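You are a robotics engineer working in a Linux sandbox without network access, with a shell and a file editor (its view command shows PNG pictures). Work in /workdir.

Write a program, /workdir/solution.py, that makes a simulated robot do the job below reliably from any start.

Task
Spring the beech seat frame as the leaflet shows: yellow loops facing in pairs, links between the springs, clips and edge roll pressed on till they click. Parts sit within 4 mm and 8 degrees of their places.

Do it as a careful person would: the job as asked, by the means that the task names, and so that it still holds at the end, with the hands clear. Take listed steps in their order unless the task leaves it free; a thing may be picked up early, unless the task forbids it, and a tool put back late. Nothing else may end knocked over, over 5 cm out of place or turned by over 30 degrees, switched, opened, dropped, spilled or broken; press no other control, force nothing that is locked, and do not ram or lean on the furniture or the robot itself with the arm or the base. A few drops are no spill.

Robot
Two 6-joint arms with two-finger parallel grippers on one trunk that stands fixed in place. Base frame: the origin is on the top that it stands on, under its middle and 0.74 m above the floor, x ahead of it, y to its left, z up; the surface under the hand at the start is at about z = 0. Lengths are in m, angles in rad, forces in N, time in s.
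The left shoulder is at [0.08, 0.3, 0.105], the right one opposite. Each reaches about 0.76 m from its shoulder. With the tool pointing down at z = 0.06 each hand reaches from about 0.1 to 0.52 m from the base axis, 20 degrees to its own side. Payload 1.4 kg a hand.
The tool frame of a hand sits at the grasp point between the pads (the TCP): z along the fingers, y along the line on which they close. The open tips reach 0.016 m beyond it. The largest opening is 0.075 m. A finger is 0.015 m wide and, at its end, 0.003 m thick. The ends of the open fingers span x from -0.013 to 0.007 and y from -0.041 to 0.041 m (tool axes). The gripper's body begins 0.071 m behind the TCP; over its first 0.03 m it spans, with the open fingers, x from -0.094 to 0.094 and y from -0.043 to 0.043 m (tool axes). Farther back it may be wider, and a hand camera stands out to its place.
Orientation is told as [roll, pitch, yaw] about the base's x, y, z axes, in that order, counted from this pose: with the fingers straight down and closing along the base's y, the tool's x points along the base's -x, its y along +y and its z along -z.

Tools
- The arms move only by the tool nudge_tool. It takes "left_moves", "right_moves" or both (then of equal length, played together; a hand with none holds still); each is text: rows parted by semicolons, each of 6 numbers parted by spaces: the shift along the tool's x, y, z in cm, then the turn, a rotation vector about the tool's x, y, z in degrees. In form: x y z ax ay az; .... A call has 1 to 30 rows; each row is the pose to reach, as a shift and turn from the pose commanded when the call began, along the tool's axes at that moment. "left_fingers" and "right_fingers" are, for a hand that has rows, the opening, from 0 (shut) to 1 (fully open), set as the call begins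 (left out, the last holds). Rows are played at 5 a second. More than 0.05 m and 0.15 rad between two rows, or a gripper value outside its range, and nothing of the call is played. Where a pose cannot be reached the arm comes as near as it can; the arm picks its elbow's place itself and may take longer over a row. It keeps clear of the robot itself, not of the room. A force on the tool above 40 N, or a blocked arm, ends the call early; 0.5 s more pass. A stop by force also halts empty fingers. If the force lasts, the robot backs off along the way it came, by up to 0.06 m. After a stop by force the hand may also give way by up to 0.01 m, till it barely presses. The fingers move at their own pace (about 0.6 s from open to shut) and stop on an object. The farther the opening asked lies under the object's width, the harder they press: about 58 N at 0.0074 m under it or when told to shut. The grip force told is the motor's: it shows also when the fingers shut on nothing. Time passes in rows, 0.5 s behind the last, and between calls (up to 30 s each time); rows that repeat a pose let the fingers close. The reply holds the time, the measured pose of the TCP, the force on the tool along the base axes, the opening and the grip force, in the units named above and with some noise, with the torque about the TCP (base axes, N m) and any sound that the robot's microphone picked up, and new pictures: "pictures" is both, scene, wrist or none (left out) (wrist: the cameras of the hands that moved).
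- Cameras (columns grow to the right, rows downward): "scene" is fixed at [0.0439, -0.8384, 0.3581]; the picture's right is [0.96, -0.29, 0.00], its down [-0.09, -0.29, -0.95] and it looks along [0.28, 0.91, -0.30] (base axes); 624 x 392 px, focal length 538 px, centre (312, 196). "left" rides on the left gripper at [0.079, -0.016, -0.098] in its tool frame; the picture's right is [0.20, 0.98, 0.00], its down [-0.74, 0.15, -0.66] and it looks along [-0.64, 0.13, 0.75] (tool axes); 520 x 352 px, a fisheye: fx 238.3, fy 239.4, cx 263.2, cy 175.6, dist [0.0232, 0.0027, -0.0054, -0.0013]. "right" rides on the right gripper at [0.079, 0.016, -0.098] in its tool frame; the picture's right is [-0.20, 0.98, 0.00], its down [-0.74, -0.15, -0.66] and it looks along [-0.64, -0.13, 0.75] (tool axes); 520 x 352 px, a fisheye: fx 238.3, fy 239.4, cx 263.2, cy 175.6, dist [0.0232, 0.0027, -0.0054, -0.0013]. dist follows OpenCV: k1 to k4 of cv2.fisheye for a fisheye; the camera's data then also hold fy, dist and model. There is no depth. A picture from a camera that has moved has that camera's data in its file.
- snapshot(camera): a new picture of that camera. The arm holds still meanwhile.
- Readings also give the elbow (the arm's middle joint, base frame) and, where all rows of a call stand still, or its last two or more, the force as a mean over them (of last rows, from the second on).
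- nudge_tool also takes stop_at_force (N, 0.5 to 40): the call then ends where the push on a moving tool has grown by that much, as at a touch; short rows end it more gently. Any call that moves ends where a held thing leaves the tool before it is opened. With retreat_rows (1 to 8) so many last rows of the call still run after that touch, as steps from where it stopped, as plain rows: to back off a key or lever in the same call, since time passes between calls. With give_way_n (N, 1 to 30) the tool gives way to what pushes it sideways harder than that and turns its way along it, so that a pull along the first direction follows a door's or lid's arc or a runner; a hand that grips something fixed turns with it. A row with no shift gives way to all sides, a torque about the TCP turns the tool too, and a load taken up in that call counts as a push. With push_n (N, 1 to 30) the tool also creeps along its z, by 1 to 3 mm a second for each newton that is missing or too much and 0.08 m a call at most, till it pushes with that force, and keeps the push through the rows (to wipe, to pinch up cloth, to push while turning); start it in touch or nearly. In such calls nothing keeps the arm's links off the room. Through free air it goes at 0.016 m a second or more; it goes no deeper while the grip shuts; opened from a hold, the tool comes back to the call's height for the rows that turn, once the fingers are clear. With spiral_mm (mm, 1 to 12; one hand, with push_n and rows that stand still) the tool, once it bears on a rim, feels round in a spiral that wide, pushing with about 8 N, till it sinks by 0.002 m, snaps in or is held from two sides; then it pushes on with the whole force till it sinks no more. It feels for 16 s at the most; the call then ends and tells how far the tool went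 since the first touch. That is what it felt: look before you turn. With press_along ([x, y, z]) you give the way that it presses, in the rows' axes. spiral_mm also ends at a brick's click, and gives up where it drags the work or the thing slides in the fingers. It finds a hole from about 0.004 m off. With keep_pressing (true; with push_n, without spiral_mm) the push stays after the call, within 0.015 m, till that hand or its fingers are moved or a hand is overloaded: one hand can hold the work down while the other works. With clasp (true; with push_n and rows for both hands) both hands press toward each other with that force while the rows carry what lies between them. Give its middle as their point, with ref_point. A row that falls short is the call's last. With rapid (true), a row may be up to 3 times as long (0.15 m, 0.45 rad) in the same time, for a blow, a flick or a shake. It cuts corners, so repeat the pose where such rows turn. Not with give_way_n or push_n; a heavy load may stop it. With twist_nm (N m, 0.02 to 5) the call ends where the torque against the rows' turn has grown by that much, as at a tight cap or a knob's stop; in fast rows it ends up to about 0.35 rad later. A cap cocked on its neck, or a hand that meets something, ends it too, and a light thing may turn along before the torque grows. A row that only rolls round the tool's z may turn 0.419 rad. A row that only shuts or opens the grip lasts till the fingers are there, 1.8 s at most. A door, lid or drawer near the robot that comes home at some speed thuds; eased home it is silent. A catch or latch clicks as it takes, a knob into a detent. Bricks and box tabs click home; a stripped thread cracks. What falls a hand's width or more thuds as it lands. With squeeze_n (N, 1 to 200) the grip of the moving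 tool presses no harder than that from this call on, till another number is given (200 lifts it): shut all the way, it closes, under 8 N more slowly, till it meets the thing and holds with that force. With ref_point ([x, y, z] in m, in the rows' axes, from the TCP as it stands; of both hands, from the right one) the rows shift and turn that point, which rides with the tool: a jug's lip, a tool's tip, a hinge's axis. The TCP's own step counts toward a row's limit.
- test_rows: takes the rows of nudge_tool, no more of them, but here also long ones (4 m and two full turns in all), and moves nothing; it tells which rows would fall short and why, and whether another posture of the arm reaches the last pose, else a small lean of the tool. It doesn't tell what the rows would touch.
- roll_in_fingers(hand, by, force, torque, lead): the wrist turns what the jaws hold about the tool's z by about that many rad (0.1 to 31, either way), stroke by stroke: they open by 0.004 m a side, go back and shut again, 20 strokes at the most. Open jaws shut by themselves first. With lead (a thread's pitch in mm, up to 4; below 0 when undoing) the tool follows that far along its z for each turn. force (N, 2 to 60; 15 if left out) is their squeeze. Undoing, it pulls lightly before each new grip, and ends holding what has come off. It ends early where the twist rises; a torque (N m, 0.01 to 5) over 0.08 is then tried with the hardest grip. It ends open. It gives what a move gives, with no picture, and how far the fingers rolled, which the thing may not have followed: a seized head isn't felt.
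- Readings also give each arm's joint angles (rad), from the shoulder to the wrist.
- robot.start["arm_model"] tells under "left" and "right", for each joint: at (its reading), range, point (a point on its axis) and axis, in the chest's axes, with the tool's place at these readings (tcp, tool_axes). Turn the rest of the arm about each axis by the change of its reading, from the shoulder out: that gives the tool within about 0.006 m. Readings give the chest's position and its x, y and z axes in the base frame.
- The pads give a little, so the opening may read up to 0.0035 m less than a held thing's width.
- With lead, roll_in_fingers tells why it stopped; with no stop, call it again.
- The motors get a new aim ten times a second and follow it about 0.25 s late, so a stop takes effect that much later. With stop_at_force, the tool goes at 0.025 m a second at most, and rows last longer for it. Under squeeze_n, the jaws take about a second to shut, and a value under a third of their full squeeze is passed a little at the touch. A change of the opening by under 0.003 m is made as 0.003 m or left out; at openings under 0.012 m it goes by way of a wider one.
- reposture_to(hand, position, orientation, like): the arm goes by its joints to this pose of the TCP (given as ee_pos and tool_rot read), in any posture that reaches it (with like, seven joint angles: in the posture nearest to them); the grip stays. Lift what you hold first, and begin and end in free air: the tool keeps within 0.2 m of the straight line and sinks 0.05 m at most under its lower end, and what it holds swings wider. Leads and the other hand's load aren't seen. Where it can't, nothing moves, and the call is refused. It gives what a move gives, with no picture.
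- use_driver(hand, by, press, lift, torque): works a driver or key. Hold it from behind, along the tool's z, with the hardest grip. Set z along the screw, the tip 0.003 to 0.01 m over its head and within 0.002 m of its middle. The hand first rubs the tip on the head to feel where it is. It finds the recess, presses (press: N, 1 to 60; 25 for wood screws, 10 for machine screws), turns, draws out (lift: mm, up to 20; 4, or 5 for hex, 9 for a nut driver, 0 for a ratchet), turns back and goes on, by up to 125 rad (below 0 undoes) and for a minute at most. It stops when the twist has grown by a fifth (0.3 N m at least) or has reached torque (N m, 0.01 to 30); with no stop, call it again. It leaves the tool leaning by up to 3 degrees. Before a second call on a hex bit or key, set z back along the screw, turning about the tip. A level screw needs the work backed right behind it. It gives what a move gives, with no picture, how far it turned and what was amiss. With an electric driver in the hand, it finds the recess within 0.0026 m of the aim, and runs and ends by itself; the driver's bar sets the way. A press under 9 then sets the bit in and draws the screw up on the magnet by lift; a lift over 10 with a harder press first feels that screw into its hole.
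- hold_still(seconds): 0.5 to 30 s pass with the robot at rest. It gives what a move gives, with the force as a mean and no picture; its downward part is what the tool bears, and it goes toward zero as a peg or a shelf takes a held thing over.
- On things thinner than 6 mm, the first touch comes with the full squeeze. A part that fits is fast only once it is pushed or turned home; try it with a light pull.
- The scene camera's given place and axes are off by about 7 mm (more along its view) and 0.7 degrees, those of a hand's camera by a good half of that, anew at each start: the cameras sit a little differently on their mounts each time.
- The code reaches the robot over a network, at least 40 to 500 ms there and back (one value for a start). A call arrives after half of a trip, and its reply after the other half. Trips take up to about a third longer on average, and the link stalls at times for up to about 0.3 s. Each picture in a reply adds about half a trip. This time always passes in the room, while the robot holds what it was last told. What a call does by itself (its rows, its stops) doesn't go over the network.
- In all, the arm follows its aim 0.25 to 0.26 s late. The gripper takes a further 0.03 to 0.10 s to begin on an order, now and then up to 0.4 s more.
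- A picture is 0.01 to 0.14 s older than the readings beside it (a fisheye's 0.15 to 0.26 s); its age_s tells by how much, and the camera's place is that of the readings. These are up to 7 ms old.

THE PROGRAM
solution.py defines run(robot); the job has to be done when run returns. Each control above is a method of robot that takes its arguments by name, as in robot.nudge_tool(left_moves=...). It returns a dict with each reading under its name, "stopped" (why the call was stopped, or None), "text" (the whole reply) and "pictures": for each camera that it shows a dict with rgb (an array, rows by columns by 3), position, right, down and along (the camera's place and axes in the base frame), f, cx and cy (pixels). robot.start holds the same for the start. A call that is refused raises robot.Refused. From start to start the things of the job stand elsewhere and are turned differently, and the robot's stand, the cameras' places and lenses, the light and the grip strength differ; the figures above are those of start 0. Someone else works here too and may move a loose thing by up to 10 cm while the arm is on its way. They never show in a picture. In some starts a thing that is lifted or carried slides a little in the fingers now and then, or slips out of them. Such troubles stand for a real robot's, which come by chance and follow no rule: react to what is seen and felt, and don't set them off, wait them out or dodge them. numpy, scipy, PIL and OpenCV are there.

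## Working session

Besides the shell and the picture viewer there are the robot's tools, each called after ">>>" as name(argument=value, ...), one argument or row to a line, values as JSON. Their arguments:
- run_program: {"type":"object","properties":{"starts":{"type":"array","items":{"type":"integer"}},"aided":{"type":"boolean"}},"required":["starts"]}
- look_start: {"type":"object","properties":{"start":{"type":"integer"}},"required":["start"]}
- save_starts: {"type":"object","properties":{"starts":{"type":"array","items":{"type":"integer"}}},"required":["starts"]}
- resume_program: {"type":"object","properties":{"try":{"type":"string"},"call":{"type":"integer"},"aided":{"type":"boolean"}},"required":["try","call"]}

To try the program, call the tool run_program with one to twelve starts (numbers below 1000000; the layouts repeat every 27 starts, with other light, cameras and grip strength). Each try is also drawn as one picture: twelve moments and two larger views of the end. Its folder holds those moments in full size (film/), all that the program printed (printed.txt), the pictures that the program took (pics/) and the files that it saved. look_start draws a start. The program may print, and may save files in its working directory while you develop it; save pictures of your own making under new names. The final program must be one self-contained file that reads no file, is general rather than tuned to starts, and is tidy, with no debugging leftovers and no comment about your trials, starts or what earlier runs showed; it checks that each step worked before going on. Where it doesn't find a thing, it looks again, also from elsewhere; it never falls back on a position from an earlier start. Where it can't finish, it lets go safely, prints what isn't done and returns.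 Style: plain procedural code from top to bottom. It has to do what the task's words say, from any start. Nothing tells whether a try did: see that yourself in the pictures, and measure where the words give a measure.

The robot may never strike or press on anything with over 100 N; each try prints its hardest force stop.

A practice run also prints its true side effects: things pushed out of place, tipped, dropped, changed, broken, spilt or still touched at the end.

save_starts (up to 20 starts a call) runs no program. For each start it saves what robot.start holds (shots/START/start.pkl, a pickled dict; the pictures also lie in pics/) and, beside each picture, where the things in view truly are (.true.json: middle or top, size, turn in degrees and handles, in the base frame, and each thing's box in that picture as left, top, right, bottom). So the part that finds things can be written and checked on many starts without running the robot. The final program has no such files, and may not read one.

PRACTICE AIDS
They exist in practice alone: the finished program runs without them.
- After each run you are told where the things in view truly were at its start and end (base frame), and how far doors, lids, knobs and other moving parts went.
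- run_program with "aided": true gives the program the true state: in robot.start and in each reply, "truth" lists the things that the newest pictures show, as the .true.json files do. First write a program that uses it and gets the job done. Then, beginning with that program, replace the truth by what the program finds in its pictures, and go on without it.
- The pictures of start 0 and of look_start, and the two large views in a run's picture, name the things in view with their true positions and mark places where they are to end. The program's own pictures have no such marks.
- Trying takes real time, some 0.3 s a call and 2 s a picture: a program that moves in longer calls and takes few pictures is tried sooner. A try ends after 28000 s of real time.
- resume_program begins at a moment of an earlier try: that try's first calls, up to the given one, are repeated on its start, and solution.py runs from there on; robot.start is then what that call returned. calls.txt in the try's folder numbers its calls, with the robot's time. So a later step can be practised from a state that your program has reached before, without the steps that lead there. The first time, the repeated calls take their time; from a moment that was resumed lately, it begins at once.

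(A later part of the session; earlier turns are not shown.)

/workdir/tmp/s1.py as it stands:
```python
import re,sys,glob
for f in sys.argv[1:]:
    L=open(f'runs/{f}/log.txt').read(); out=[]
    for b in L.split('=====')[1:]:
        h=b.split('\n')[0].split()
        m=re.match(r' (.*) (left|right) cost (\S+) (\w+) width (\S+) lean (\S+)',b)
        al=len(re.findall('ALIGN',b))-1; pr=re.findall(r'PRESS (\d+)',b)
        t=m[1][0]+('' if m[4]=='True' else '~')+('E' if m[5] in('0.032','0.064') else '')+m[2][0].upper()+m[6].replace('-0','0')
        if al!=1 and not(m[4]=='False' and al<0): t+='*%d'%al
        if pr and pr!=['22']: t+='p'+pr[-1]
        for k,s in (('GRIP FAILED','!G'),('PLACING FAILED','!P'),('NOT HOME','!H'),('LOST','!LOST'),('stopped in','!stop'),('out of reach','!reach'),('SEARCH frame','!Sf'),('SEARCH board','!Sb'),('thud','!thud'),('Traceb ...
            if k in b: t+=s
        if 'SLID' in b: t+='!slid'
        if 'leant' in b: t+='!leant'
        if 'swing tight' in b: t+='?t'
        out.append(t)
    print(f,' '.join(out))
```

```bash
cd /workdir; python3 tmp/s1.py $(ls runs | grep ^050); cat tmp/lg.sh; grep -c . runs/050_start199/log.txt; tail -60 runs/050_start199/log.txt | cut -c1-170
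```

```text
050_start191 sL5 sL0*2 s~L5 sL15 sL-25 c~R-25 cL15 c~R0 cL10 cER-15*2 cR-25*2 cR30 cR10 cR5 cR0 lR30 lR15 lR25 lR20 eR10*2p29
050_start192 sL10 sL0 s~L-40 sL15 s~L0 sL5 cEL40*2 cR-35 cER-30*2 cER30!reach cR-30*2 cER20 cR-10!reach cR-5 lR20 lR5 lER25 lR20 eR0p29
050_start193 sL5 sL0 s~L0 sL0 s~L30 sL10 c~ER-25*2!slid cL0 c~ER0 cL0 c~R5 cL0 cEL30 cER25 cR15 cR10 cR5*2 l~R-10 lL10 lR-15*2!H!slid lL0 lR-30*2 lR35*-1!G lR30 eR10
050_start194 sL5 sL0*2 sL15 sL10*2 cL35*2 cL35 cR30 cL30 cR-15*2 cL20*2!reach cR-5*2 cR5 l~R5 lL0 lR20*-1!G lR20 lR40 lR25 eR15p29
050_start195 sL0 sL0 sL0 sL10?t c~EL20?t cL-25 cEL20!reach cEL0 cL15*2 cL10 cL10?t cL5 cL5?t lR35 lL10?t l~R25!G?t l~R25 lL5?t l~R5?t lL15?t eR20!reach?t
050_start196 sL0*2 sL0 s~L45!G s~L45 sL0 sL15?t cEL25*2?t cER20?t cEL15?t cEL15 cL10 cL0 cL10 cL10?t lR40 lL15?t l~R0?t lL5?t l~ER30?t lL-5?t eL0
050_start197 sL10 sL0 s~L0 sL5 s~L10 sL15 c~R0 cL5 cER30 cR-30 cER25 cER-10*2 cER-10 cR5*2 cR0 lR20 lR10 lR15 lR10 eR0p29
050_start198 sR25?t sR-15 sR-15 sL15 cR15 cR15 cR15 cR15 cR0 cR0 cR0 cR0 lR15 lR0 lR30 lR15 e~R0 eR-25*2!slid
050_start199 sL0 sL0 sL35 sL5?t cEL30*2?t cER30?t cEL25?t cL-10 cR25*3?t cL-5?t cL15 cL10*-1!P!LOST!stop?t cL25*-1!G?t cL25*-1!G?t cL25*-1!G?t cL10*-1!G?t cL10*-1!G?t cL10*-1!G?t cL25*-1!G?t cL10*-1!G?t cL25*-1!G?t cL10*-1!G cL10*-1!G?t cL25*-1!G?t cL10*-1!G?t cL10*-1!G?t cL25*-1!G?t cL10*-1!G
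050_start200 s~L0 sL15 sL-10 sL10 sL0 cER35 cR25*-1!G!reach cR25 cER15*2 cR20*2 cR-15*2 cR10*2 cR0 cR0*2 lR20 lR10 lER20 lER20 eR25*2
050_start201 sL0 sL0 s~L25 sL0 sL0?t cER25 cEL0?t cR-25?t cL25?t cL20 cL15 cL15 cR10?t lL30?t lR25?t lR35?t lR40?t eR15p29?t
050_start202 sL10 sL0 s~L15 sL10!slid sL5 c~R15 cL15*2 c~R15 cL25 c~R15 cL15*2 c~R15 cL5 cEL30 cER25 cR20 cR15*3 l~ER40!G l~R-15 lL-5 lR30 lR45*-1!P!stop!slid lL10*2 lR35 eL15p29
#!/bin/sh
# compact log: lg.sh RUN [from] [to]
awk -v a=${2:-0} -v b=${3:-9999} '{n=substr($1,2)+0} n>=a && n<=b' runs/$1/log.txt | grep -v -E "learn .* chi [0-9]\.[0-9] share (0\.[89]|1)" | sed -E 's/ +/ /g; s/\[ /[/g; s/ \]/]/g' | cut -c1-${W:-130}
342
[352] ===== clip left cost 0.2 True width 0.016 lean 10 at [-0.  0.] [ 0.236 -0.003  0.099] [-0.093   0.1103] 
[355] track clip 0.4 21 2
[355] GRIP FAILED
[355] SEARCH clip [ 0.236  -0.0028] True
[356] swing tight [ 8.1 22.3  6.7  7.7 21.   6.   6.9 16.6  5.4]
[359] swing tight [ 9.2 23.6  8.   8.7 22.1  6.7  7.8 17.6  6.4]
[360] RSS ['221004', '149008']
[365] FALLEN clip 0.66 0.68 [ 0.2375 -0.0028  0.014 ] [0. 0. 1.] -0.03
[365] ===== clip left cost 1.1 True width 0.016 lean 25 at [-0.  0.] [ 0.237 -0.003 -0.031] [-0.093   0.1103] 
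[368] track clip 0.29 15 2
[368] GRIP FAILED
[368] SEARCH clip [ 0.2375 -0.0028] True
[369] swing tight [ 7.7 21.5  6.2  7.4 20.1  5.6  6.5 16.1  5.1]
[372] swing tight [ 8.9 22.7  7.6  8.3 21.4  6.7  7.5 17.2  6.2]
[374] swing 7
[377] swing 3
[379] FALLEN clip 0.68 0.64 [ 0.2361 -0.0034  0.014 ] [0. 0. 1.] 0.22
[379] ===== clip left cost 0.2 True width 0.016 lean 10 at [-0.  0.] [ 0.236 -0.003  0.223] [-0.093   0.1103] 
[382] track clip 0.75 39 2
[382] GRIP FAILED
[382] ===== clip left cost 0.2 True width 0.016 lean 10 at [ 0. -0.] [ 0.238 -0.005  0.434] [-0.093   0.1103] 
[385] track clip 0.23 12 4
[385] GRIP FAILED
[385] SEARCH clip [ 0.2376 -0.0046] True
[387] swing tight [ 9.4 24.8  7.7  8.8 22.8  6.7  7.8 17.8  5.9]
[390] swing tight [10.6 25.9  8.8  9.8 24.   7.6  9.  18.8  6.7]
[396] FALLEN clip 0.71 0.7 [ 0.2381 -0.0023  0.014 ] [0. 0. 1.] -3.11
[396] ===== clip left cost 1.1 True width 0.016 lean 25 at [ 0. -0.] [ 0.238 -0.002 -3.105] [-0.093   0.1103] 
[399] track clip 0.25 13 3
[399] GRIP FAILED
[399] SEARCH clip [ 0.2381 -0.0023] True
[400] swing tight [ 7.8 21.7  6.5  7.4 20.3  5.7  6.4 16.2  5.1]
[400] RSS ['221004', '149380']
[403] swing tight [ 8.9 22.8  7.6  8.3 21.5  6.7  7.6 17.2  6.2]
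[409] FALLEN clip 0.68 0.69 [ 0.2359 -0.0028  0.014 ] [0. 0. 1.] -3.05
[409] ===== clip left cost 0.2 True width 0.016 lean 10 at [ 0. -0.] [ 0.236 -0.003 -3.051] [-0.093   0.1103] 
[412] track clip 0.4 21 2
[412] GRIP FAILED
[412] SEARCH clip [ 0.2359 -0.0028] True
[413] swing tight [ 7.8 22.1  6.6  7.5 20.8  5.7  6.6 16.4  5.2]
[416] swing tight [ 9.2 23.5  7.9  8.7 22.   6.7  7.8 17.5  6.4]
[422] FALLEN clip 0.63 0.64 [ 0.2367 -0.0022  0.014 ] [0. 0. 1.] -0.01
[422] ===== clip left cost 0.2 True width 0.016 lean 10 at [-0.  0.] [ 0.237 -0.002 -0.007] [-0.093   0.1103] 
[425] track clip 0.29 15 2
[425] GRIP FAILED
[425] SEARCH clip [ 0.2367 -0.0022] True
[426] swing tight [ 7.8 21.7  6.4  7.4 20.2  5.7  6.5 16.1  5.2]
[429] swing tight [ 8.9 22.7  7.5  8.3 21.5  6.7  7.5 17.1  6.2]
[435] FALLEN clip 0.68 0.65 [ 0.238 -0.003  0.014] [0. 0. 1.] -0.02
[435] ===== clip left cost 5.1 True width 0.016 lean 25 at [-0.  0.] [ 0.238 -0.003 -0.02 ] [-0.093   0.1103] 
[438] track clip 0.21 11 3
[438] GRIP FAILED
[438] SEARCH clip [ 0.238 -0.003] True
[439] swing tight [ 7.7 21.7  6.3  7.4 20.3  5.7  6.5 16.2  5.2]
[440] RSS ['221004', '149780']
[442] swing tight [ 8.9 22.7  7.6  8.3 21.4  6.7  7.5 17.2  6.3]
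[448] FALLEN clip 0.69 0.67 [ 0.2368 -0.0025  0.014 ] [0. 0. 1.] -3.07
[448] ===== clip left cost 0.2 True width 0.016 lean 10 at [ 0. -0.] [ 0.237 -0.002 -3.066] [-0.093   0.1103] 
[451] track clip 0.35 18 2
[451] GRIP FAILED
```

View /workdir/runs/050_start199/film.png

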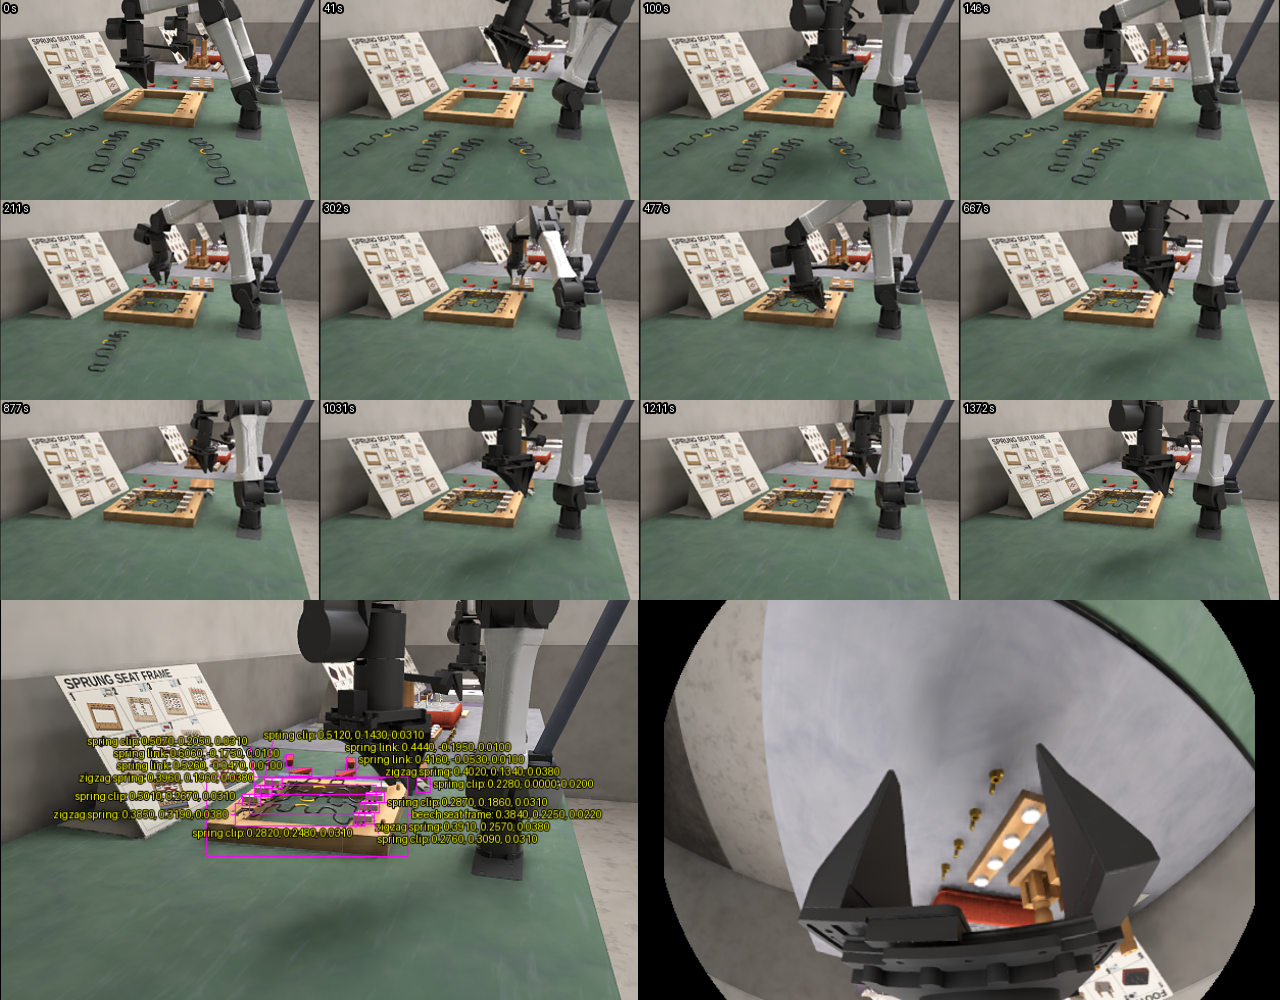

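```bash
cd /workdir && grep -n -E "=====|LOST|FALLEN|POP|stop" runs/050_start199/log.txt | cut -c1-150 | head -30; W=170 sh tmp/lg.sh 050_start199 205 275
```

```text
41:[42] ===== spring left cost 0.0 True width 0.0285 lean -0 at [-0.  0.] [0.144 0.545 0.531] [-0.093  0.   ] 
53:[55] ===== spring left cost 0.0 True width 0.0285 lean -0 at [-0.  0.] [ 0.301  0.601 -0.029] [0.031 0.   ] 
70:[74] ===== spring left cost 2.1 True width 0.0285 lean 35 at [ 0. -0.] [0.547 0.571 2.845] [0.093 0.   ] 
83:[86] ===== spring left cost 0.1 True width 0.0285 lean 5 at [-0.  0.] [0.395 0.579 0.205] [-0.031  0.   ] 
112:[109] ===== clip left cost 2.1 True width 0.032 lean 30 at [-0. -0.] [ 0.337 -0.174 -2.969] [0.093  0.1103] 
130:[128] ===== clip right cost 2.1 True width 0.032 lean 30 at [0. 0.] [ 0.287 -0.231 -2.969] [ 0.031  -0.1103] 
144:[146] ===== clip left cost 1.9 True width 0.032 lean 25 at [-0. -0.] [ 0.282 -0.183 -2.969] [0.031  0.1103] 
159:[165] ===== clip left cost 1.2 True width 0.016 lean -10 at [-0.  0.] [ 0.327 -0.129 -2.969] [-0.093  -0.1103] 
172:[183] ===== clip right cost 1.1 True width 0.016 lean 25 at [ 0. -0.] [ 0.345 -0.218 -2.964] [ 0.093  -0.1103] 
193:[204] ===== clip left cost 1.0 True width 0.016 lean -5 at [-0.  0.] [ 0.275 -0.137 -2.969] [-0.031  -0.1103] 
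207:[223] ===== clip left cost 0.7 True width 0.016 lean 15 at [ 0. -0.] [ 0.321 -0.082 -2.963] [-0.031   0.1103] 
220:[239] ===== clip left cost 0.5 True width 0.016 lean 10 at [ 0. -0.] [ 0.265 -0.093 -2.97 ] [-0.093   0.1103] 
225:[247] TEXT ['stopped in row 6 (left hand): the held thing left the tool; the commanded pose is now the measured one'] stopped in row 6 (left hand)
227:[247] LOST clip [ 0.228  -0.0285  0.1031] 0.0
231:[261] FALLEN clip 0.67 0.67 [ 0.2376 -0.0026  0.014 ] [0. 0. 1.] 0.04
232:[261] ===== clip left cost 1.1 True width 0.016 lean 25 at [-0.  0.] [ 0.238 -0.003  0.039] [-0.093   0.1103] 
238:[274] FALLEN clip 0.7 0.65 [ 0.238  -0.0027  0.014 ] [0. 0. 1.] 0.03
239:[274] ===== clip left cost 1.1 True width 0.016 lean 25 at [-0.  0.] [ 0.238 -0.003  0.032] [-0.093   0.1103] 
246:[287] FALLEN clip 0.68 0.64 [ 0.2376 -0.0023  0.014 ] [0. 0. 1.] -0.04
247:[287] ===== clip left cost 1.1 True width 0.016 lean 25 at [-0.  0.] [ 0.238 -0.002 -0.037] [-0.093   0.1103] 
253:[300] FALLEN clip 0.66 0.67 [ 0.2373 -0.0027  0.014 ] [0. 0. 1.] 0.06
254:[300] ===== clip left cost 0.2 True width 0.016 lean 10 at [-0.  0.] [ 0.237 -0.003  0.057] [-0.093   0.1103] 
260:[313] FALLEN clip 0.67 0.71 [ 0.237  -0.0024  0.014 ] [0. 0. 1.] -3.12
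261:[313] ===== clip left cost 0.2 True width 0.016 lean 10 at [ 0. -0.] [ 0.237 -0.002 -3.12 ] [-0.093   0.1103] 
268:[326] FALLEN clip 0.66 0.69 [ 0.2372 -0.0021  0.014 ] [0. 0. 1.] -3.11
269:[326] ===== clip left cost 0.2 True width 0.016 lean 10 at [ 0. -0.] [ 0.237 -0.002 -3.112] [-0.093   0.1103] 
275:[339] FALLEN clip 0.68 0.67 [ 0.2369 -0.0024  0.014 ] [0. 0. 1.] -0.02
276:[339] ===== clip left cost 1.1 True width 0.016 lean 25 at [-0.  0.] [ 0.237 -0.002 -0.018] [-0.093   0.1103] 
282:[352] FALLEN clip 0.75 0.68 [ 0.236  -0.0028  0.014 ] [0. 0. 1.] 0.1
283:[352] ===== clip left cost 0.2 True width 0.016 lean 10 at [-0.  0.] [ 0.236 -0.003  0.099] [-0.093   0.1103] 
[210] track board 0.88 435 1
[210] relocate 0.72 38 [-0.1 0. -0.1 0.5 -0.2 1.1]
[212] GRIP clip left off [1.2 1.9 -2.5 -8.1 3. 0.7] width 0.0151
[216] held (1.0, 28, [-0.9, 0.1, -0.1, -0.5, 1.3, 0.5])
[216] ALIGN depth -33.1 [1.6 -1. 47.1 0.8 -4.4 -2.8] [0. 0.]
[218] held (1.0, 25, [-1.0, 0.0, -0.0, 0.2, 3.5, -0.2])
[218] ALIGN depth 8.8 [-0. -0.4 5.2 -2.2 2. 4.1] [0. 0.]
[220] TEXT ['heard: snap'] None
[220] PRESS 22 [0.65, -0.18, 20.95] z 47.2
[221] EASED [0.4, -1.2, 2.2] z 48.3
[223] ===== clip left cost 0.7 True width 0.016 lean 15 at [0. -0.] [0.321 -0.082 -2.963] [-0.031 0.1103] 
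[227] track board 0.87 296 1
[227] relocate 0.89 47 [-0.2 -0.1 -0. -0.2 -2.4 4.6]
[229] GRIP clip left off [0.3 0.6 0.6 -6.7 2. 2.7] width 0.0149
[232] held (0.76, 25, [-0.4, 0.2, -0.2, -0.2, 5.2, 0.8])
[232] ALIGN depth -32.3 [0.5 -0.6 46.3 -4.4 -7.5 -2.4] [0. 0.]
[234] held (0.88, 23, [-0.4, 0.2, -0.2, -0.3, -2.3, 1.0])
[234] ALIGN depth 5.8 [-1. 0.7 8.2 3.3 13.6 2.7] [0. 0.]
[236] TEXT ['heard: snap'] None
[236] PRESS 22 [0.43, 0.43, 20.22] z 49.4
[237] EASED [0.3, 0.3, 4.3] z 52.1
[239] ===== clip left cost 0.5 True width 0.016 lean 10 at [0. -0.] [0.265 -0.093 -2.97] [-0.093 0.1103] 
[240] RSS ['221004', '147872']
[243] track board 0.98 303 0
[243] relocate 0.92 49 [-0.2 0. -0. -1. -1.7 3.]
[245] GRIP clip left off [0.5 2. 1.1 -8. -1.6 -2.2] width 0.0151
[247] TEXT ['stopped in row 6 (left hand): the held thing left the tool; the commanded pose is now the measured one'] stopped in row 6 (left hand): the held thing left th
[247] PLACING FAILED
[247] LOST clip [0.228 -0.0285 0.1031] 0.0
[249] SEARCH clip [0.228 -0.0285] True
[252] swing tight [8.1 22.9 6.9 7.6 21.5 5.9 6.8 16.7 5.3]
[255] swing tight [9.2 23.9 8.2 8.7 22.4 6.8 7.8 17.8 6.3]
[261] FALLEN clip 0.67 0.67 [0.2376 -0.0026 0.014] [0. 0. 1.] 0.04
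[261] ===== clip left cost 1.1 True width 0.016 lean 25 at [-0. 0.] [0.238 -0.003 0.039] [-0.093 0.1103] 
[264] track clip 0.27 14 1
[264] GRIP FAILED
[264] SEARCH clip [0.2376 -0.0026] True
[265] swing tight [7.8 21.8 6.4 7.4 20.3 5.7 6.4 16.2 5.1]
[268] swing tight [8.9 22.8 7.5 8.3 21.5 6.7 7.6 17.2 6.2]
[274] FALLEN clip 0.7 0.65 [0.238 -0.0027 0.014] [0. 0. 1.] 0.03
[274] ===== clip left cost 1.1 True width 0.016 lean 25 at [-0. 0.] [0.238 -0.003 0.032] [-0.093 0.1103] 
```

```bash
cd /workdir && cat src/h_handle.py src/z_main.py
```

```text
# ---------------------------------------------------------------- handling one part

PAD = shift(0, 0, 0.009)
OVER_ALL = 0.064
FEELERS = (0, 0, 0, 0, 0.002, -0.002, 0.0045, -0.0045, 0.007, -0.007)
PRESSES = (22, 29, 35, 41)


def holds(side, grasp):
    return -0.0045 < ARMS[side]['width'] - grasp['width'] < 0.002


def check_hold(part, view, sunk=False):
    """Bring the held part's pose in the hand up to date, also where it has slid. A clip's pins don't show once they have sunk."""
    shape, tool = bulk(part['shape']) if sunk else part['shape'], view['tool']
    tilt, guess = 0.05 if shape is SPRING else 0.008, tool @ part['gripped']
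    firm = fit([view], shape, guess, (0.0015, 0.0005, 0.0007, tilt, 0.02, 0.008), neighbours(part), NARROW, tool @ PAD)
    slid = fit([view], shape, guess, (0.004, 0.0007, 0.004, 2 * tilt, 0.1, 0.015), neighbours(part), (16, *WIDE), tool @ PAD)
    log('held', *[(round(float(f['share']), 2), int(f['seen']), (to_vector(inv(tool @ PAD) @ f['pose'] @ inv(part['gripped']) @ PAD) * 1e3).round(1).tolist()) for f in (firm, slid)][:1 + (slid['share'] > firm['share'] + 0.1)])  # dev
    if slid['share'] > max(firm['share'] + 0.2, 0.55) and slid['seen'] > firm['seen'] + 14:
        log('SLID')  # dev
        part['pose'] = part['gripped'] = inv(tool) @ slid['pose']
    elif firm['share'] > 0.4:
        part['pose'] = inv(tool) @ firm['pose']


def let_go(side, grasp):
    set_fingers(side, opening_for(grasp['width'], 0.009))
    lift(side)
    ARMS[side]['adrift'] = True


def grip(part, side, grasp, skew=0.0):
    """Shut the fingers on a part, which turns square between them where they come askew; False where it isn't to be had that way."""
    planned, approach, width = where(part), turn(2, skew) @ grasp['tool'], grasp['width'] + 0.025 * abs(skew)
    roomy = clearance(heights_without(part), planned @ approach, finger_points(opening_for(width))) > 0.001
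    hover, opening = shift(z=HOVER) @ planned @ approach, opening_for(width) if roomy else opening_for(width, TIGHT)
    if not travel(side, hover, True, opening=opening):
        return False
    learn_sag(side, hover)
    pose = relocate(part, look(side))
    if pose is None or apart(pose, planned) > 0.012 or abs(wrap(yaw_of(pose) - yaw_of(planned))) > 0.2:
        return False
    arrived = slide(side, shift(z=0.02) @ pose @ approach, pose @ approach, step=0.005)
    off = to_vector(inv(PAD) @ inv(tool_now(side)) @ pose @ approach @ PAD)
    if not arrived or length(off[:3]) > 0.006:
        log('BLOCKED', (off * 1e3).round(1))  # dev
        lift(side)
        return False
    set_fingers(side, 0)
    log('GRIP', part['shape']['name'], side, 'off', (off * 1e3).round(1), 'width', ARMS[side]['width'])  # dev
    if not holds(side, grasp):
        set_fingers(side, opening)
        lift(side)
        return False
    gripped = PAD @ from_vector(off * (1, 0, 1, 0, 1, 0)) @ inv(PAD) @ inv(grasp['tool'])
    part.update(rest=side, pose=gripped, gripped=gripped)
    return True


def misfit(shape, pose, target):
    """How far the part's ends stand from their places: sideways, and in height."""
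    points = np.concatenate(solids(shape))
    ends = points[np.r_[points[:, :2].argmin(0), points[:, :2].argmax(0)]] * 0.7
    gaps = apply(pose, ends) - apply(target, ends)
    return length(gaps[:, :2]).max(), np.abs(gaps[:, 2]).max()


def in_seat(part, seat, slack=0.003):
    return min(max(misfit(part['shape'], part['pose'], pose)) for pose in alike(part['shape'], seat)) < slack


def centre(part, goal, lead):
    """Bring a held part, which has some play in its seat, to the middle of it by aiming off by the miss."""
    side = part['rest']
    for _ in range(4):
        miss = (goal - where(part))[:3, 3]
        log('CENTRE', (miss * 1e3).round(1))  # dev
        if length(miss[:2]) < 0.0011 and miss[2] > -0.0012:
            break
        lead = np.clip(lead + 0.7 * miss[:2], -0.005, 0.005)
        if not slide(side, shift(*lead, -0.0005) @ goal @ inv(part['pose']), step=0.003):
            return False
    return True


def insert(part, grasp, rest, seat):
    """Lower the held part into a seat on the frame or the board. Where it catches on the rim, aim off by the miss and feel for it."""
    shape, side = part['shape'], part['rest']
    entry, lowest = shape['entry'], np.concatenate(solids(shape))[:, 2].min()
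    feelers, hovering = list(FEELERS if shape is ROLL else FEELERS[:6]), None
    for attempt in range(len(feelers) + 4):
        target = base_pose(rest) @ seat
        if hovering is None or apart(target, hovering) > 0.015:
            hovering, aimed, lead = target, None, np.zeros(2)
            hover = shift(z=OVER_ALL - target[2, 3] - lowest) @ target @ inv(part['pose'])
            if attempt and effort([target], [grasp], heights_without(part))[SIDES.index(side)].min() > NEVER:
                return False
            if not travel(side, hover, True):
                return False
            learn_sag(side, hover)
        if not holds(side, grasp):
            return False
        view = look(side)
        base = sight_base(rest, view)
        if base is None:
            hovering = None
            if not find_base(rest):
                return False
            take_turn(side)
            continue
        target = base @ seat
        check_hold(part, view, where(part)[2, 3] < target[2, 3] + entry - 0.002)
        depth = target[2, 3] + entry - where(part)[2, 3]
        log('ALIGN depth %.1f' % (depth * 1e3), (to_vector(inv(target) @ where(part)) * 1e3).round(1), (lead * 1e3).round(1))  # dev
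        if aimed is not None:
            goal = min((target, aimed @ target), key=lambda pose: misfit(shape, where(part), pose)[0])
            if depth > min(0.004, 0.62 * entry) and misfit(shape, where(part), goal)[0] < max(0.0035, depth - 0.0025):
                miss = (goal - where(part))[:2, 3]
                home = shift(*np.clip(miss, -0.003, 0.003) - miss) @ goal @ inv(part['pose'])
                return slide(side, home, step=0.003) if shape['clicks'] else centre(part, target, lead)
            lead = np.clip(lead + 0.6 * (aimed @ target - where(part))[:2, 3], -0.004, 0.004)
        if not feelers:
            break
        if apart(target, hovering) <= 0.015:
            aimed = shift(*feelers.pop(0) * unit(view['tool'][:3, 0] * (1, 1, 0)))
            goal = shift(*lead) @ aimed @ target @ inv(part['pose'])
            rise = [shift(z=depth + 0.004) @ tool_now(side)] * int(depth > -0.003)
            slide(side, *rise, shift(z=entry + 0.004) @ goal, shift(z=max(entry - 0.008, -0.001)) @ goal, step=0.003)
    lift(side)
    return False


def press(side, clicks):
    """Push the held part straight down, ever harder until more than so many clicks have been heard, then ease off."""
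    arm, force = ARMS[side], 0
    start, lead = arm['command'], pushing(side, arm['q'], (tool_now(side) @ PAD)[:3, 3])
    for harder in PRESSES:
        if SESSION['clicks'] > clicks:
            break
        if not play(side, start + np.outer([*np.arange(harder, force, -4)[::-1], harder, harder], lead)):
            return anchor(side)
        log('PRESS', harder, SESSION['reply'].get(side + '_mean force'), 'z', round(tool_now(side)[2, 3] * 1e3, 1))  # dev
        force = harder
    play(side, np.linspace(arm['command'], arm['q'] - arm['sag'] + 2.5 * lead, 4)[1:])
    log('EASED', SESSION['reply'].get(side + '_force'), 'z', round(tool_now(side)[2, 3] * 1e3, 1))  # dev


def release(part, grasp, rest):
    """Leave the held part on the frame, the board or the table."""
    side = part['rest']
    part.update(rest=rest, pose=inv(base_pose(rest)) @ where(part))
    let_go(side, grasp)
    if rest == 'frame':
        doubt_frame(0.0007, 0.004)


def lay_down(part, grasp, place):
    """Set the held part down on the table; False where the place is no longer free."""
    side = part['rest']
    if not travel(side, shift(z=0.04) @ place @ inv(part['pose'])) or not holds(side, grasp):
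        return False
    view = look(side)
    check_hold(part, view)
    if not shows_bare(view, part['shape'], place):
        log('NOT BARE')  # dev
        take_stock()
        take_turn(side)
        return False
    slide(side, shift(z=-0.002) @ place @ inv(part['pose']), step=0.005)
    if holds(side, grasp):
        release(part, grasp, 'table')
        part.update(pose=level(part['pose']), sure=True)
    return part['rest'] == 'table'


# ---------------------------------------------------------------- the job

SKEWS = (0, -0.2, 0.2, -0.4, 0.4)


def stops_for(part, heights):
    """Where a part can wait for another grasp: a clip in a free seat or slot, anything else on the table."""
    if part['shape'] is not CLIP:
        return [('table', pose) for pose in free_places(part['shape'], heights)]
    places = [('frame', seat) for shape, seats in STEPS if shape is CLIP for seat in seats] + [('board', slot) for slot in SLOTS]
    taken = [where(clip) for clip in parts_of(CLIP) if clip is not part or part['rest'] != 'table']
    return [(rest, pose) for rest, place in places for pose in alike(CLIP, place)
            if all(apart(other, base_pose(rest) @ place) > 0.035 for other in taken)]


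def route(part, heights, seat, stops=()):
    """The best way to bring a part to a seat: directly, or else the first leg by way of one of the stops."""
    ends, grasps = [('frame', pose) for pose in alike(part['shape'], seat)], part['grasps']
    places = ends + list(stops)
    skews = np.array(SKEWS if part['shape'] is LINK and part['rest'] == 'table' else SKEWS[:1])
    poses = [where(part) @ turn(2, skew) for skew in skews] + [base_pose(rest) @ pose for rest, pose in places]
    costs = effort(poses, grasps, heights)
    picks, costs = costs[:, :len(skews)], costs[:, len(skews):]
    picks += np.abs(skews)[:, None] * [8 if grasp['width'] < 0.03 else 8 * NEVER for grasp in grasps]
    total = costs + (picks.min(1) + part['shunned'])[:, None]
    onward = (costs[:, len(ends):] + costs[:, :len(ends)].min(1, keepdims=True)).min((0, 2))
    total[:, len(ends):] += 2.5 + (onward + [2 * cramped(pose) * (rest == 'table') for rest, pose in stops])[:, None]
    arm, place, grasp = np.unravel_index(np.argmin(total), total.shape)
    return dict(cost=total.min(), side=SIDES[arm], grasp=grasps[grasp], skew=skews[picks[arm, :, grasp].argmin()],
                place=places[place], direct=place < len(ends))


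def next_move(shape, seats):
    """Which part goes to which of these seats next, and how, or None. One that is on its way comes first, then the most awkward."""
    parts = unseated(shape)
    maps = [heights_without(part) for part in parts]
    ways = [[route(part, heights, seat) for seat in seats] for part, heights in zip(parts, maps)]
    costs = np.reshape([min(way['cost'], 6) - 20 * (seat is part.get('bound')) for part, row in zip(parts, ways)
                        for way, seat in zip(row, seats)], (len(parts), len(seats)))
    for k, n in sorted(zip(*linear_sum_assignment(costs)), key=lambda pair: (costs[pair] > -10, -costs[pair])):
        way = ways[k][n]
        if way['cost'] > (NEVER if 'bound' in parts[k] else 3):
            way = route(parts[k], maps[k], seats[n], stops_for(parts[k], maps[k]))
        if way['cost'] < NEVER:
            return parts[k], seats[n], way
    return None


def shun(part, side, grasp):
    """Make a grasp that has failed, and those much like it, less attractive."""
    gaps = [to_vector(inv(grasp['tool']) @ other['tool']) * (15, 15, 15, 1, 1, 1) for other in part['grasps']]
    part['shunned'][SIDES.index(side)] += length(gaps) < 0.3


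def set_down(part, grasp, rest, pose):
    if rest == 'table':
        return lay_down(part, grasp, pose)
    if insert(part, grasp, rest, pose):
        release(part, grasp, rest)
    return part['rest'] == rest


def put_aside(part, grasp):
    """Get a part out of the hand that couldn't be brought where it should go. One that has slipped out is searched for."""
    side, heights = part['rest'], heights_without(part)
    stops = stops_for(part, heights)
    costs = effort([base_pose(rest) @ pose for rest, pose in stops], [grasp], heights)[SIDES.index(side), :, 0] if stops else []
    for k in np.argsort(costs)[:4]:
        if holds(side, grasp) and costs[k] < NEVER and set_down(part, grasp, *stops[k]):
            return
    log('LOST', part['shape']['name'], where(part)[:3, 3], ARMS[side]['width'])  # dev
    last = where(part)
    if holds(side, grasp):
        slide(side, shift(z=-clearance(heights, last, footprint(part['shape'], 0))) @ tool_now(side), step=0.005)
    forget(part)
    let_go(side, grasp)
    search(part['shape'], last, True)


def hardship(shape, seats, frame):
    """With the frame at this pose, how awkward the worst of these seats is to get at; NEVER where no loose part can be taken."""
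    parts, places = loose(shape), [frame @ pose for seat in seats for pose in alike(shape, seat)]
    others = [(part['shape'], frame @ part['pose'] if part['rest'] == 'frame' else where(part))
              for part in PARTS if 'seat' in part or part['shape'] is not shape]
    heights = relief([(FRAME, frame), (BOARD, WORLD['board'])] + others)
    costs = effort(places + [where(part) for part in parts], grasps_of(shape), heights).min((0, 2))
    return costs[:len(places)].reshape(len(seats), -1).min(1).max() + NEVER * (min(costs[len(places):], default=0) > NEVER)


def draw_frame(shape, seats):
    """Where the hands can hardly get at these seats or their parts, draw the frame a little way over the table by a side rail."""
    now, grasps = frame_pose(), grasps_of(FRAME)
    worst = hardship(shape, seats, now)
    if worst < 5:
        return
    others = relief([(BOARD, WORLD['board'])] + [(part['shape'], where(part)) for part in PARTS if part['rest'] != 'frame'])
    places = [shift(*step) @ now for reach in (0.04, 0.075) for step in ring(0, 0, 0, reach)]
    extras = [3 * hardship(shape, seats, place) + 100 * (apart(place, now) - 0.04)
              if clearance(np.maximum(others, WORLD['unknown']), place, footprint(FRAME, 0)) >= 0 else NEVER for place in places]
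    costs = effort(places, grasps, others) + effort([now], grasps, relief([(BOARD, WORLD['board'])] + things())) + np.c_[extras]
    arm, place, grasp = np.unravel_index(np.argmin(costs), costs.shape)
    side, frame = SIDES[arm], dict(shape=FRAME, pose=np.eye(4), rest='frame')
    log('DRAW FRAME', worst, side, costs.min(), (places[place] - now)[:2, 3])  # dev
    if costs.min() < min(3 * worst, NEVER):
        take_turn(side)
        if grip(frame, side, grasps[grasp]):
            slide(side, places[place] @ inv(frame['pose']))
            BELIEF['mean'][-3:-1] = where(frame)[:2, 3]
            doubt_frame(0.01, 0.1)
            let_go(side, grasps[grasp])
            find_base('frame')


def advance(part, seat, way):
    """Bring a part into a seat, or a stage nearer to it. A clip or the roll is home only with a click that no pop has undone."""
    shape, side, grasp, (rest, pose) = part['shape'], way['side'], way['grasp'], way['place']
    log('=====', shape['name'], side, 'cost %.1f' % way['cost'], way['direct'], 'width', grasp['width'], 'lean %.0f' % np.degrees(np.arcsin(-grasp['tool'][2, 0])), 'at', (grasp['tool'] @ PAD)[:2, 3].round(2), to_vector(where(part))[[0, 1, 5]].round(3), seat[:2, 3], 'SKEW' * bool(way['skew']))  # dev
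    assert SESSION['reply']['time'] < 2500  # dev
    take_turn(side)
    if not grip(part, side, grasp, way['skew']):
        log('GRIP FAILED')  # dev
        return shun(part, side, grasp)
    part['bound'] = seat
    lift(side)
    clicks = SESSION['clicks']
    if not (holds(side, grasp) and (insert if way['direct'] else set_down)(part, grasp, rest, pose)):
        log('PLACING FAILED')  # dev
        shun(part, side, grasp)
        return put_aside(part, grasp)
    if way['direct']:
        if shape['clicks']:
            press(side, clicks)
        release(part, grasp, 'frame')
        if shape['clicks'] and SESSION['clicks'] > clicks:
            part.update(seat=seat, pose=pose)
        elif relocate(part, look(side)) is not None and in_seat(part, seat) and not shape['clicks']:
            part.update(seat=seat)
        else:
            log('NOT HOME')  # dev
            shun(part, side, grasp)


def open_seats(seats):
    return [seat for seat in seats if not any(part.get('seat') is seat for part in PARTS)]


def review(shape, rest):
    """Look over the parts of a shape on the board or on the frame; one that has been knocked out of its seat is to be done again."""
    parts = [part for part in parts_of(shape) if part['rest'] == rest]
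    sight = find_base(rest) if parts else None
    for part in parts if sight else ():
        if refit(part, *sight) is not None and 'seat' in part and not in_seat(part, part['seat'], 0.004):
            log('REOPENED', shape['name'], part['seat'][:2, 3])  # dev
            del part['seat']


def click_missing():
    return SESSION['clicks'] < sum('seat' in part and part['shape']['clicks'] for part in PARTS)


def fill(shape, seats):
    """Do one step of the leaflet; False where it can't be finished."""
    if not open_seats(seats):
        return True
    if shape is CLIP:
        review(CLIP, 'board')
    stuck = 0
    for attempt in range(2 * len(seats) + 8):
        if not open_seats(seats) or stuck == 3:
            break
        if (attempt == 0 or stuck) and len(parts_of(shape)) < shape['count']:
            search(shape, where(unseated(shape)[0]) if unseated(shape) else frame_pose(), stuck == 2)
        for part in loose(shape):
            part['sure'] &= shape is not ROLL and not stuck
        make_sure(shape)
        if attempt == 0 or stuck:
            draw_frame(shape, open_seats(seats))
        move = next_move(shape, open_seats(seats))
        stuck = 0 if move else stuck + 1
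        if move:
            advance(*move)
        else:  # dev
            log('STUCK')  # dev
    return not open_seats(seats)


def renew_clips():
    """While a pop has been heard that no click has made up for, pull the clips out and press them in again, one by one."""
    for clip in parts_of(CLIP):
        if click_missing() and 'seat' in clip:
            log('AGAIN', clip['seat'][:2, 3])  # dev
            fill(CLIP, [clip.pop('seat')])


def follow_leaflet():
    """Do the steps in turn. After each, look its parts over and mend what has come undone before going on."""
    for count, (shape, seats) in enumerate(STEPS, 1):
        if not fill(shape, seats):
            return
        if shape is not CLIP:
            review(SPRING if shape is SPRING else LINK, 'frame')
        renew_clips()
        if not all(fill(*step) for step in STEPS[:count]):
            return


def report():
    for shape, seats in STEPS:
        for seat in open_seats(seats):
            print(f"Not done: the {shape['name']} at x = {seat[0, 3]:.3f}, y = {seat[1, 3]:.3f} on the frame.")
    if click_missing():
        print('Not done: a clip or the edge roll was heard to come loose and has not clicked in again.')


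def run(robot):
    SESSION['robot'] = robot
    note(robot.start)
    for side in SIDES:
        find_mount(side, robot.start['pictures'][side])
        anchor(side)
    if get_bearings():
        follow_leaflet()
    for side in SIDES:
        park(side)
    report()
```

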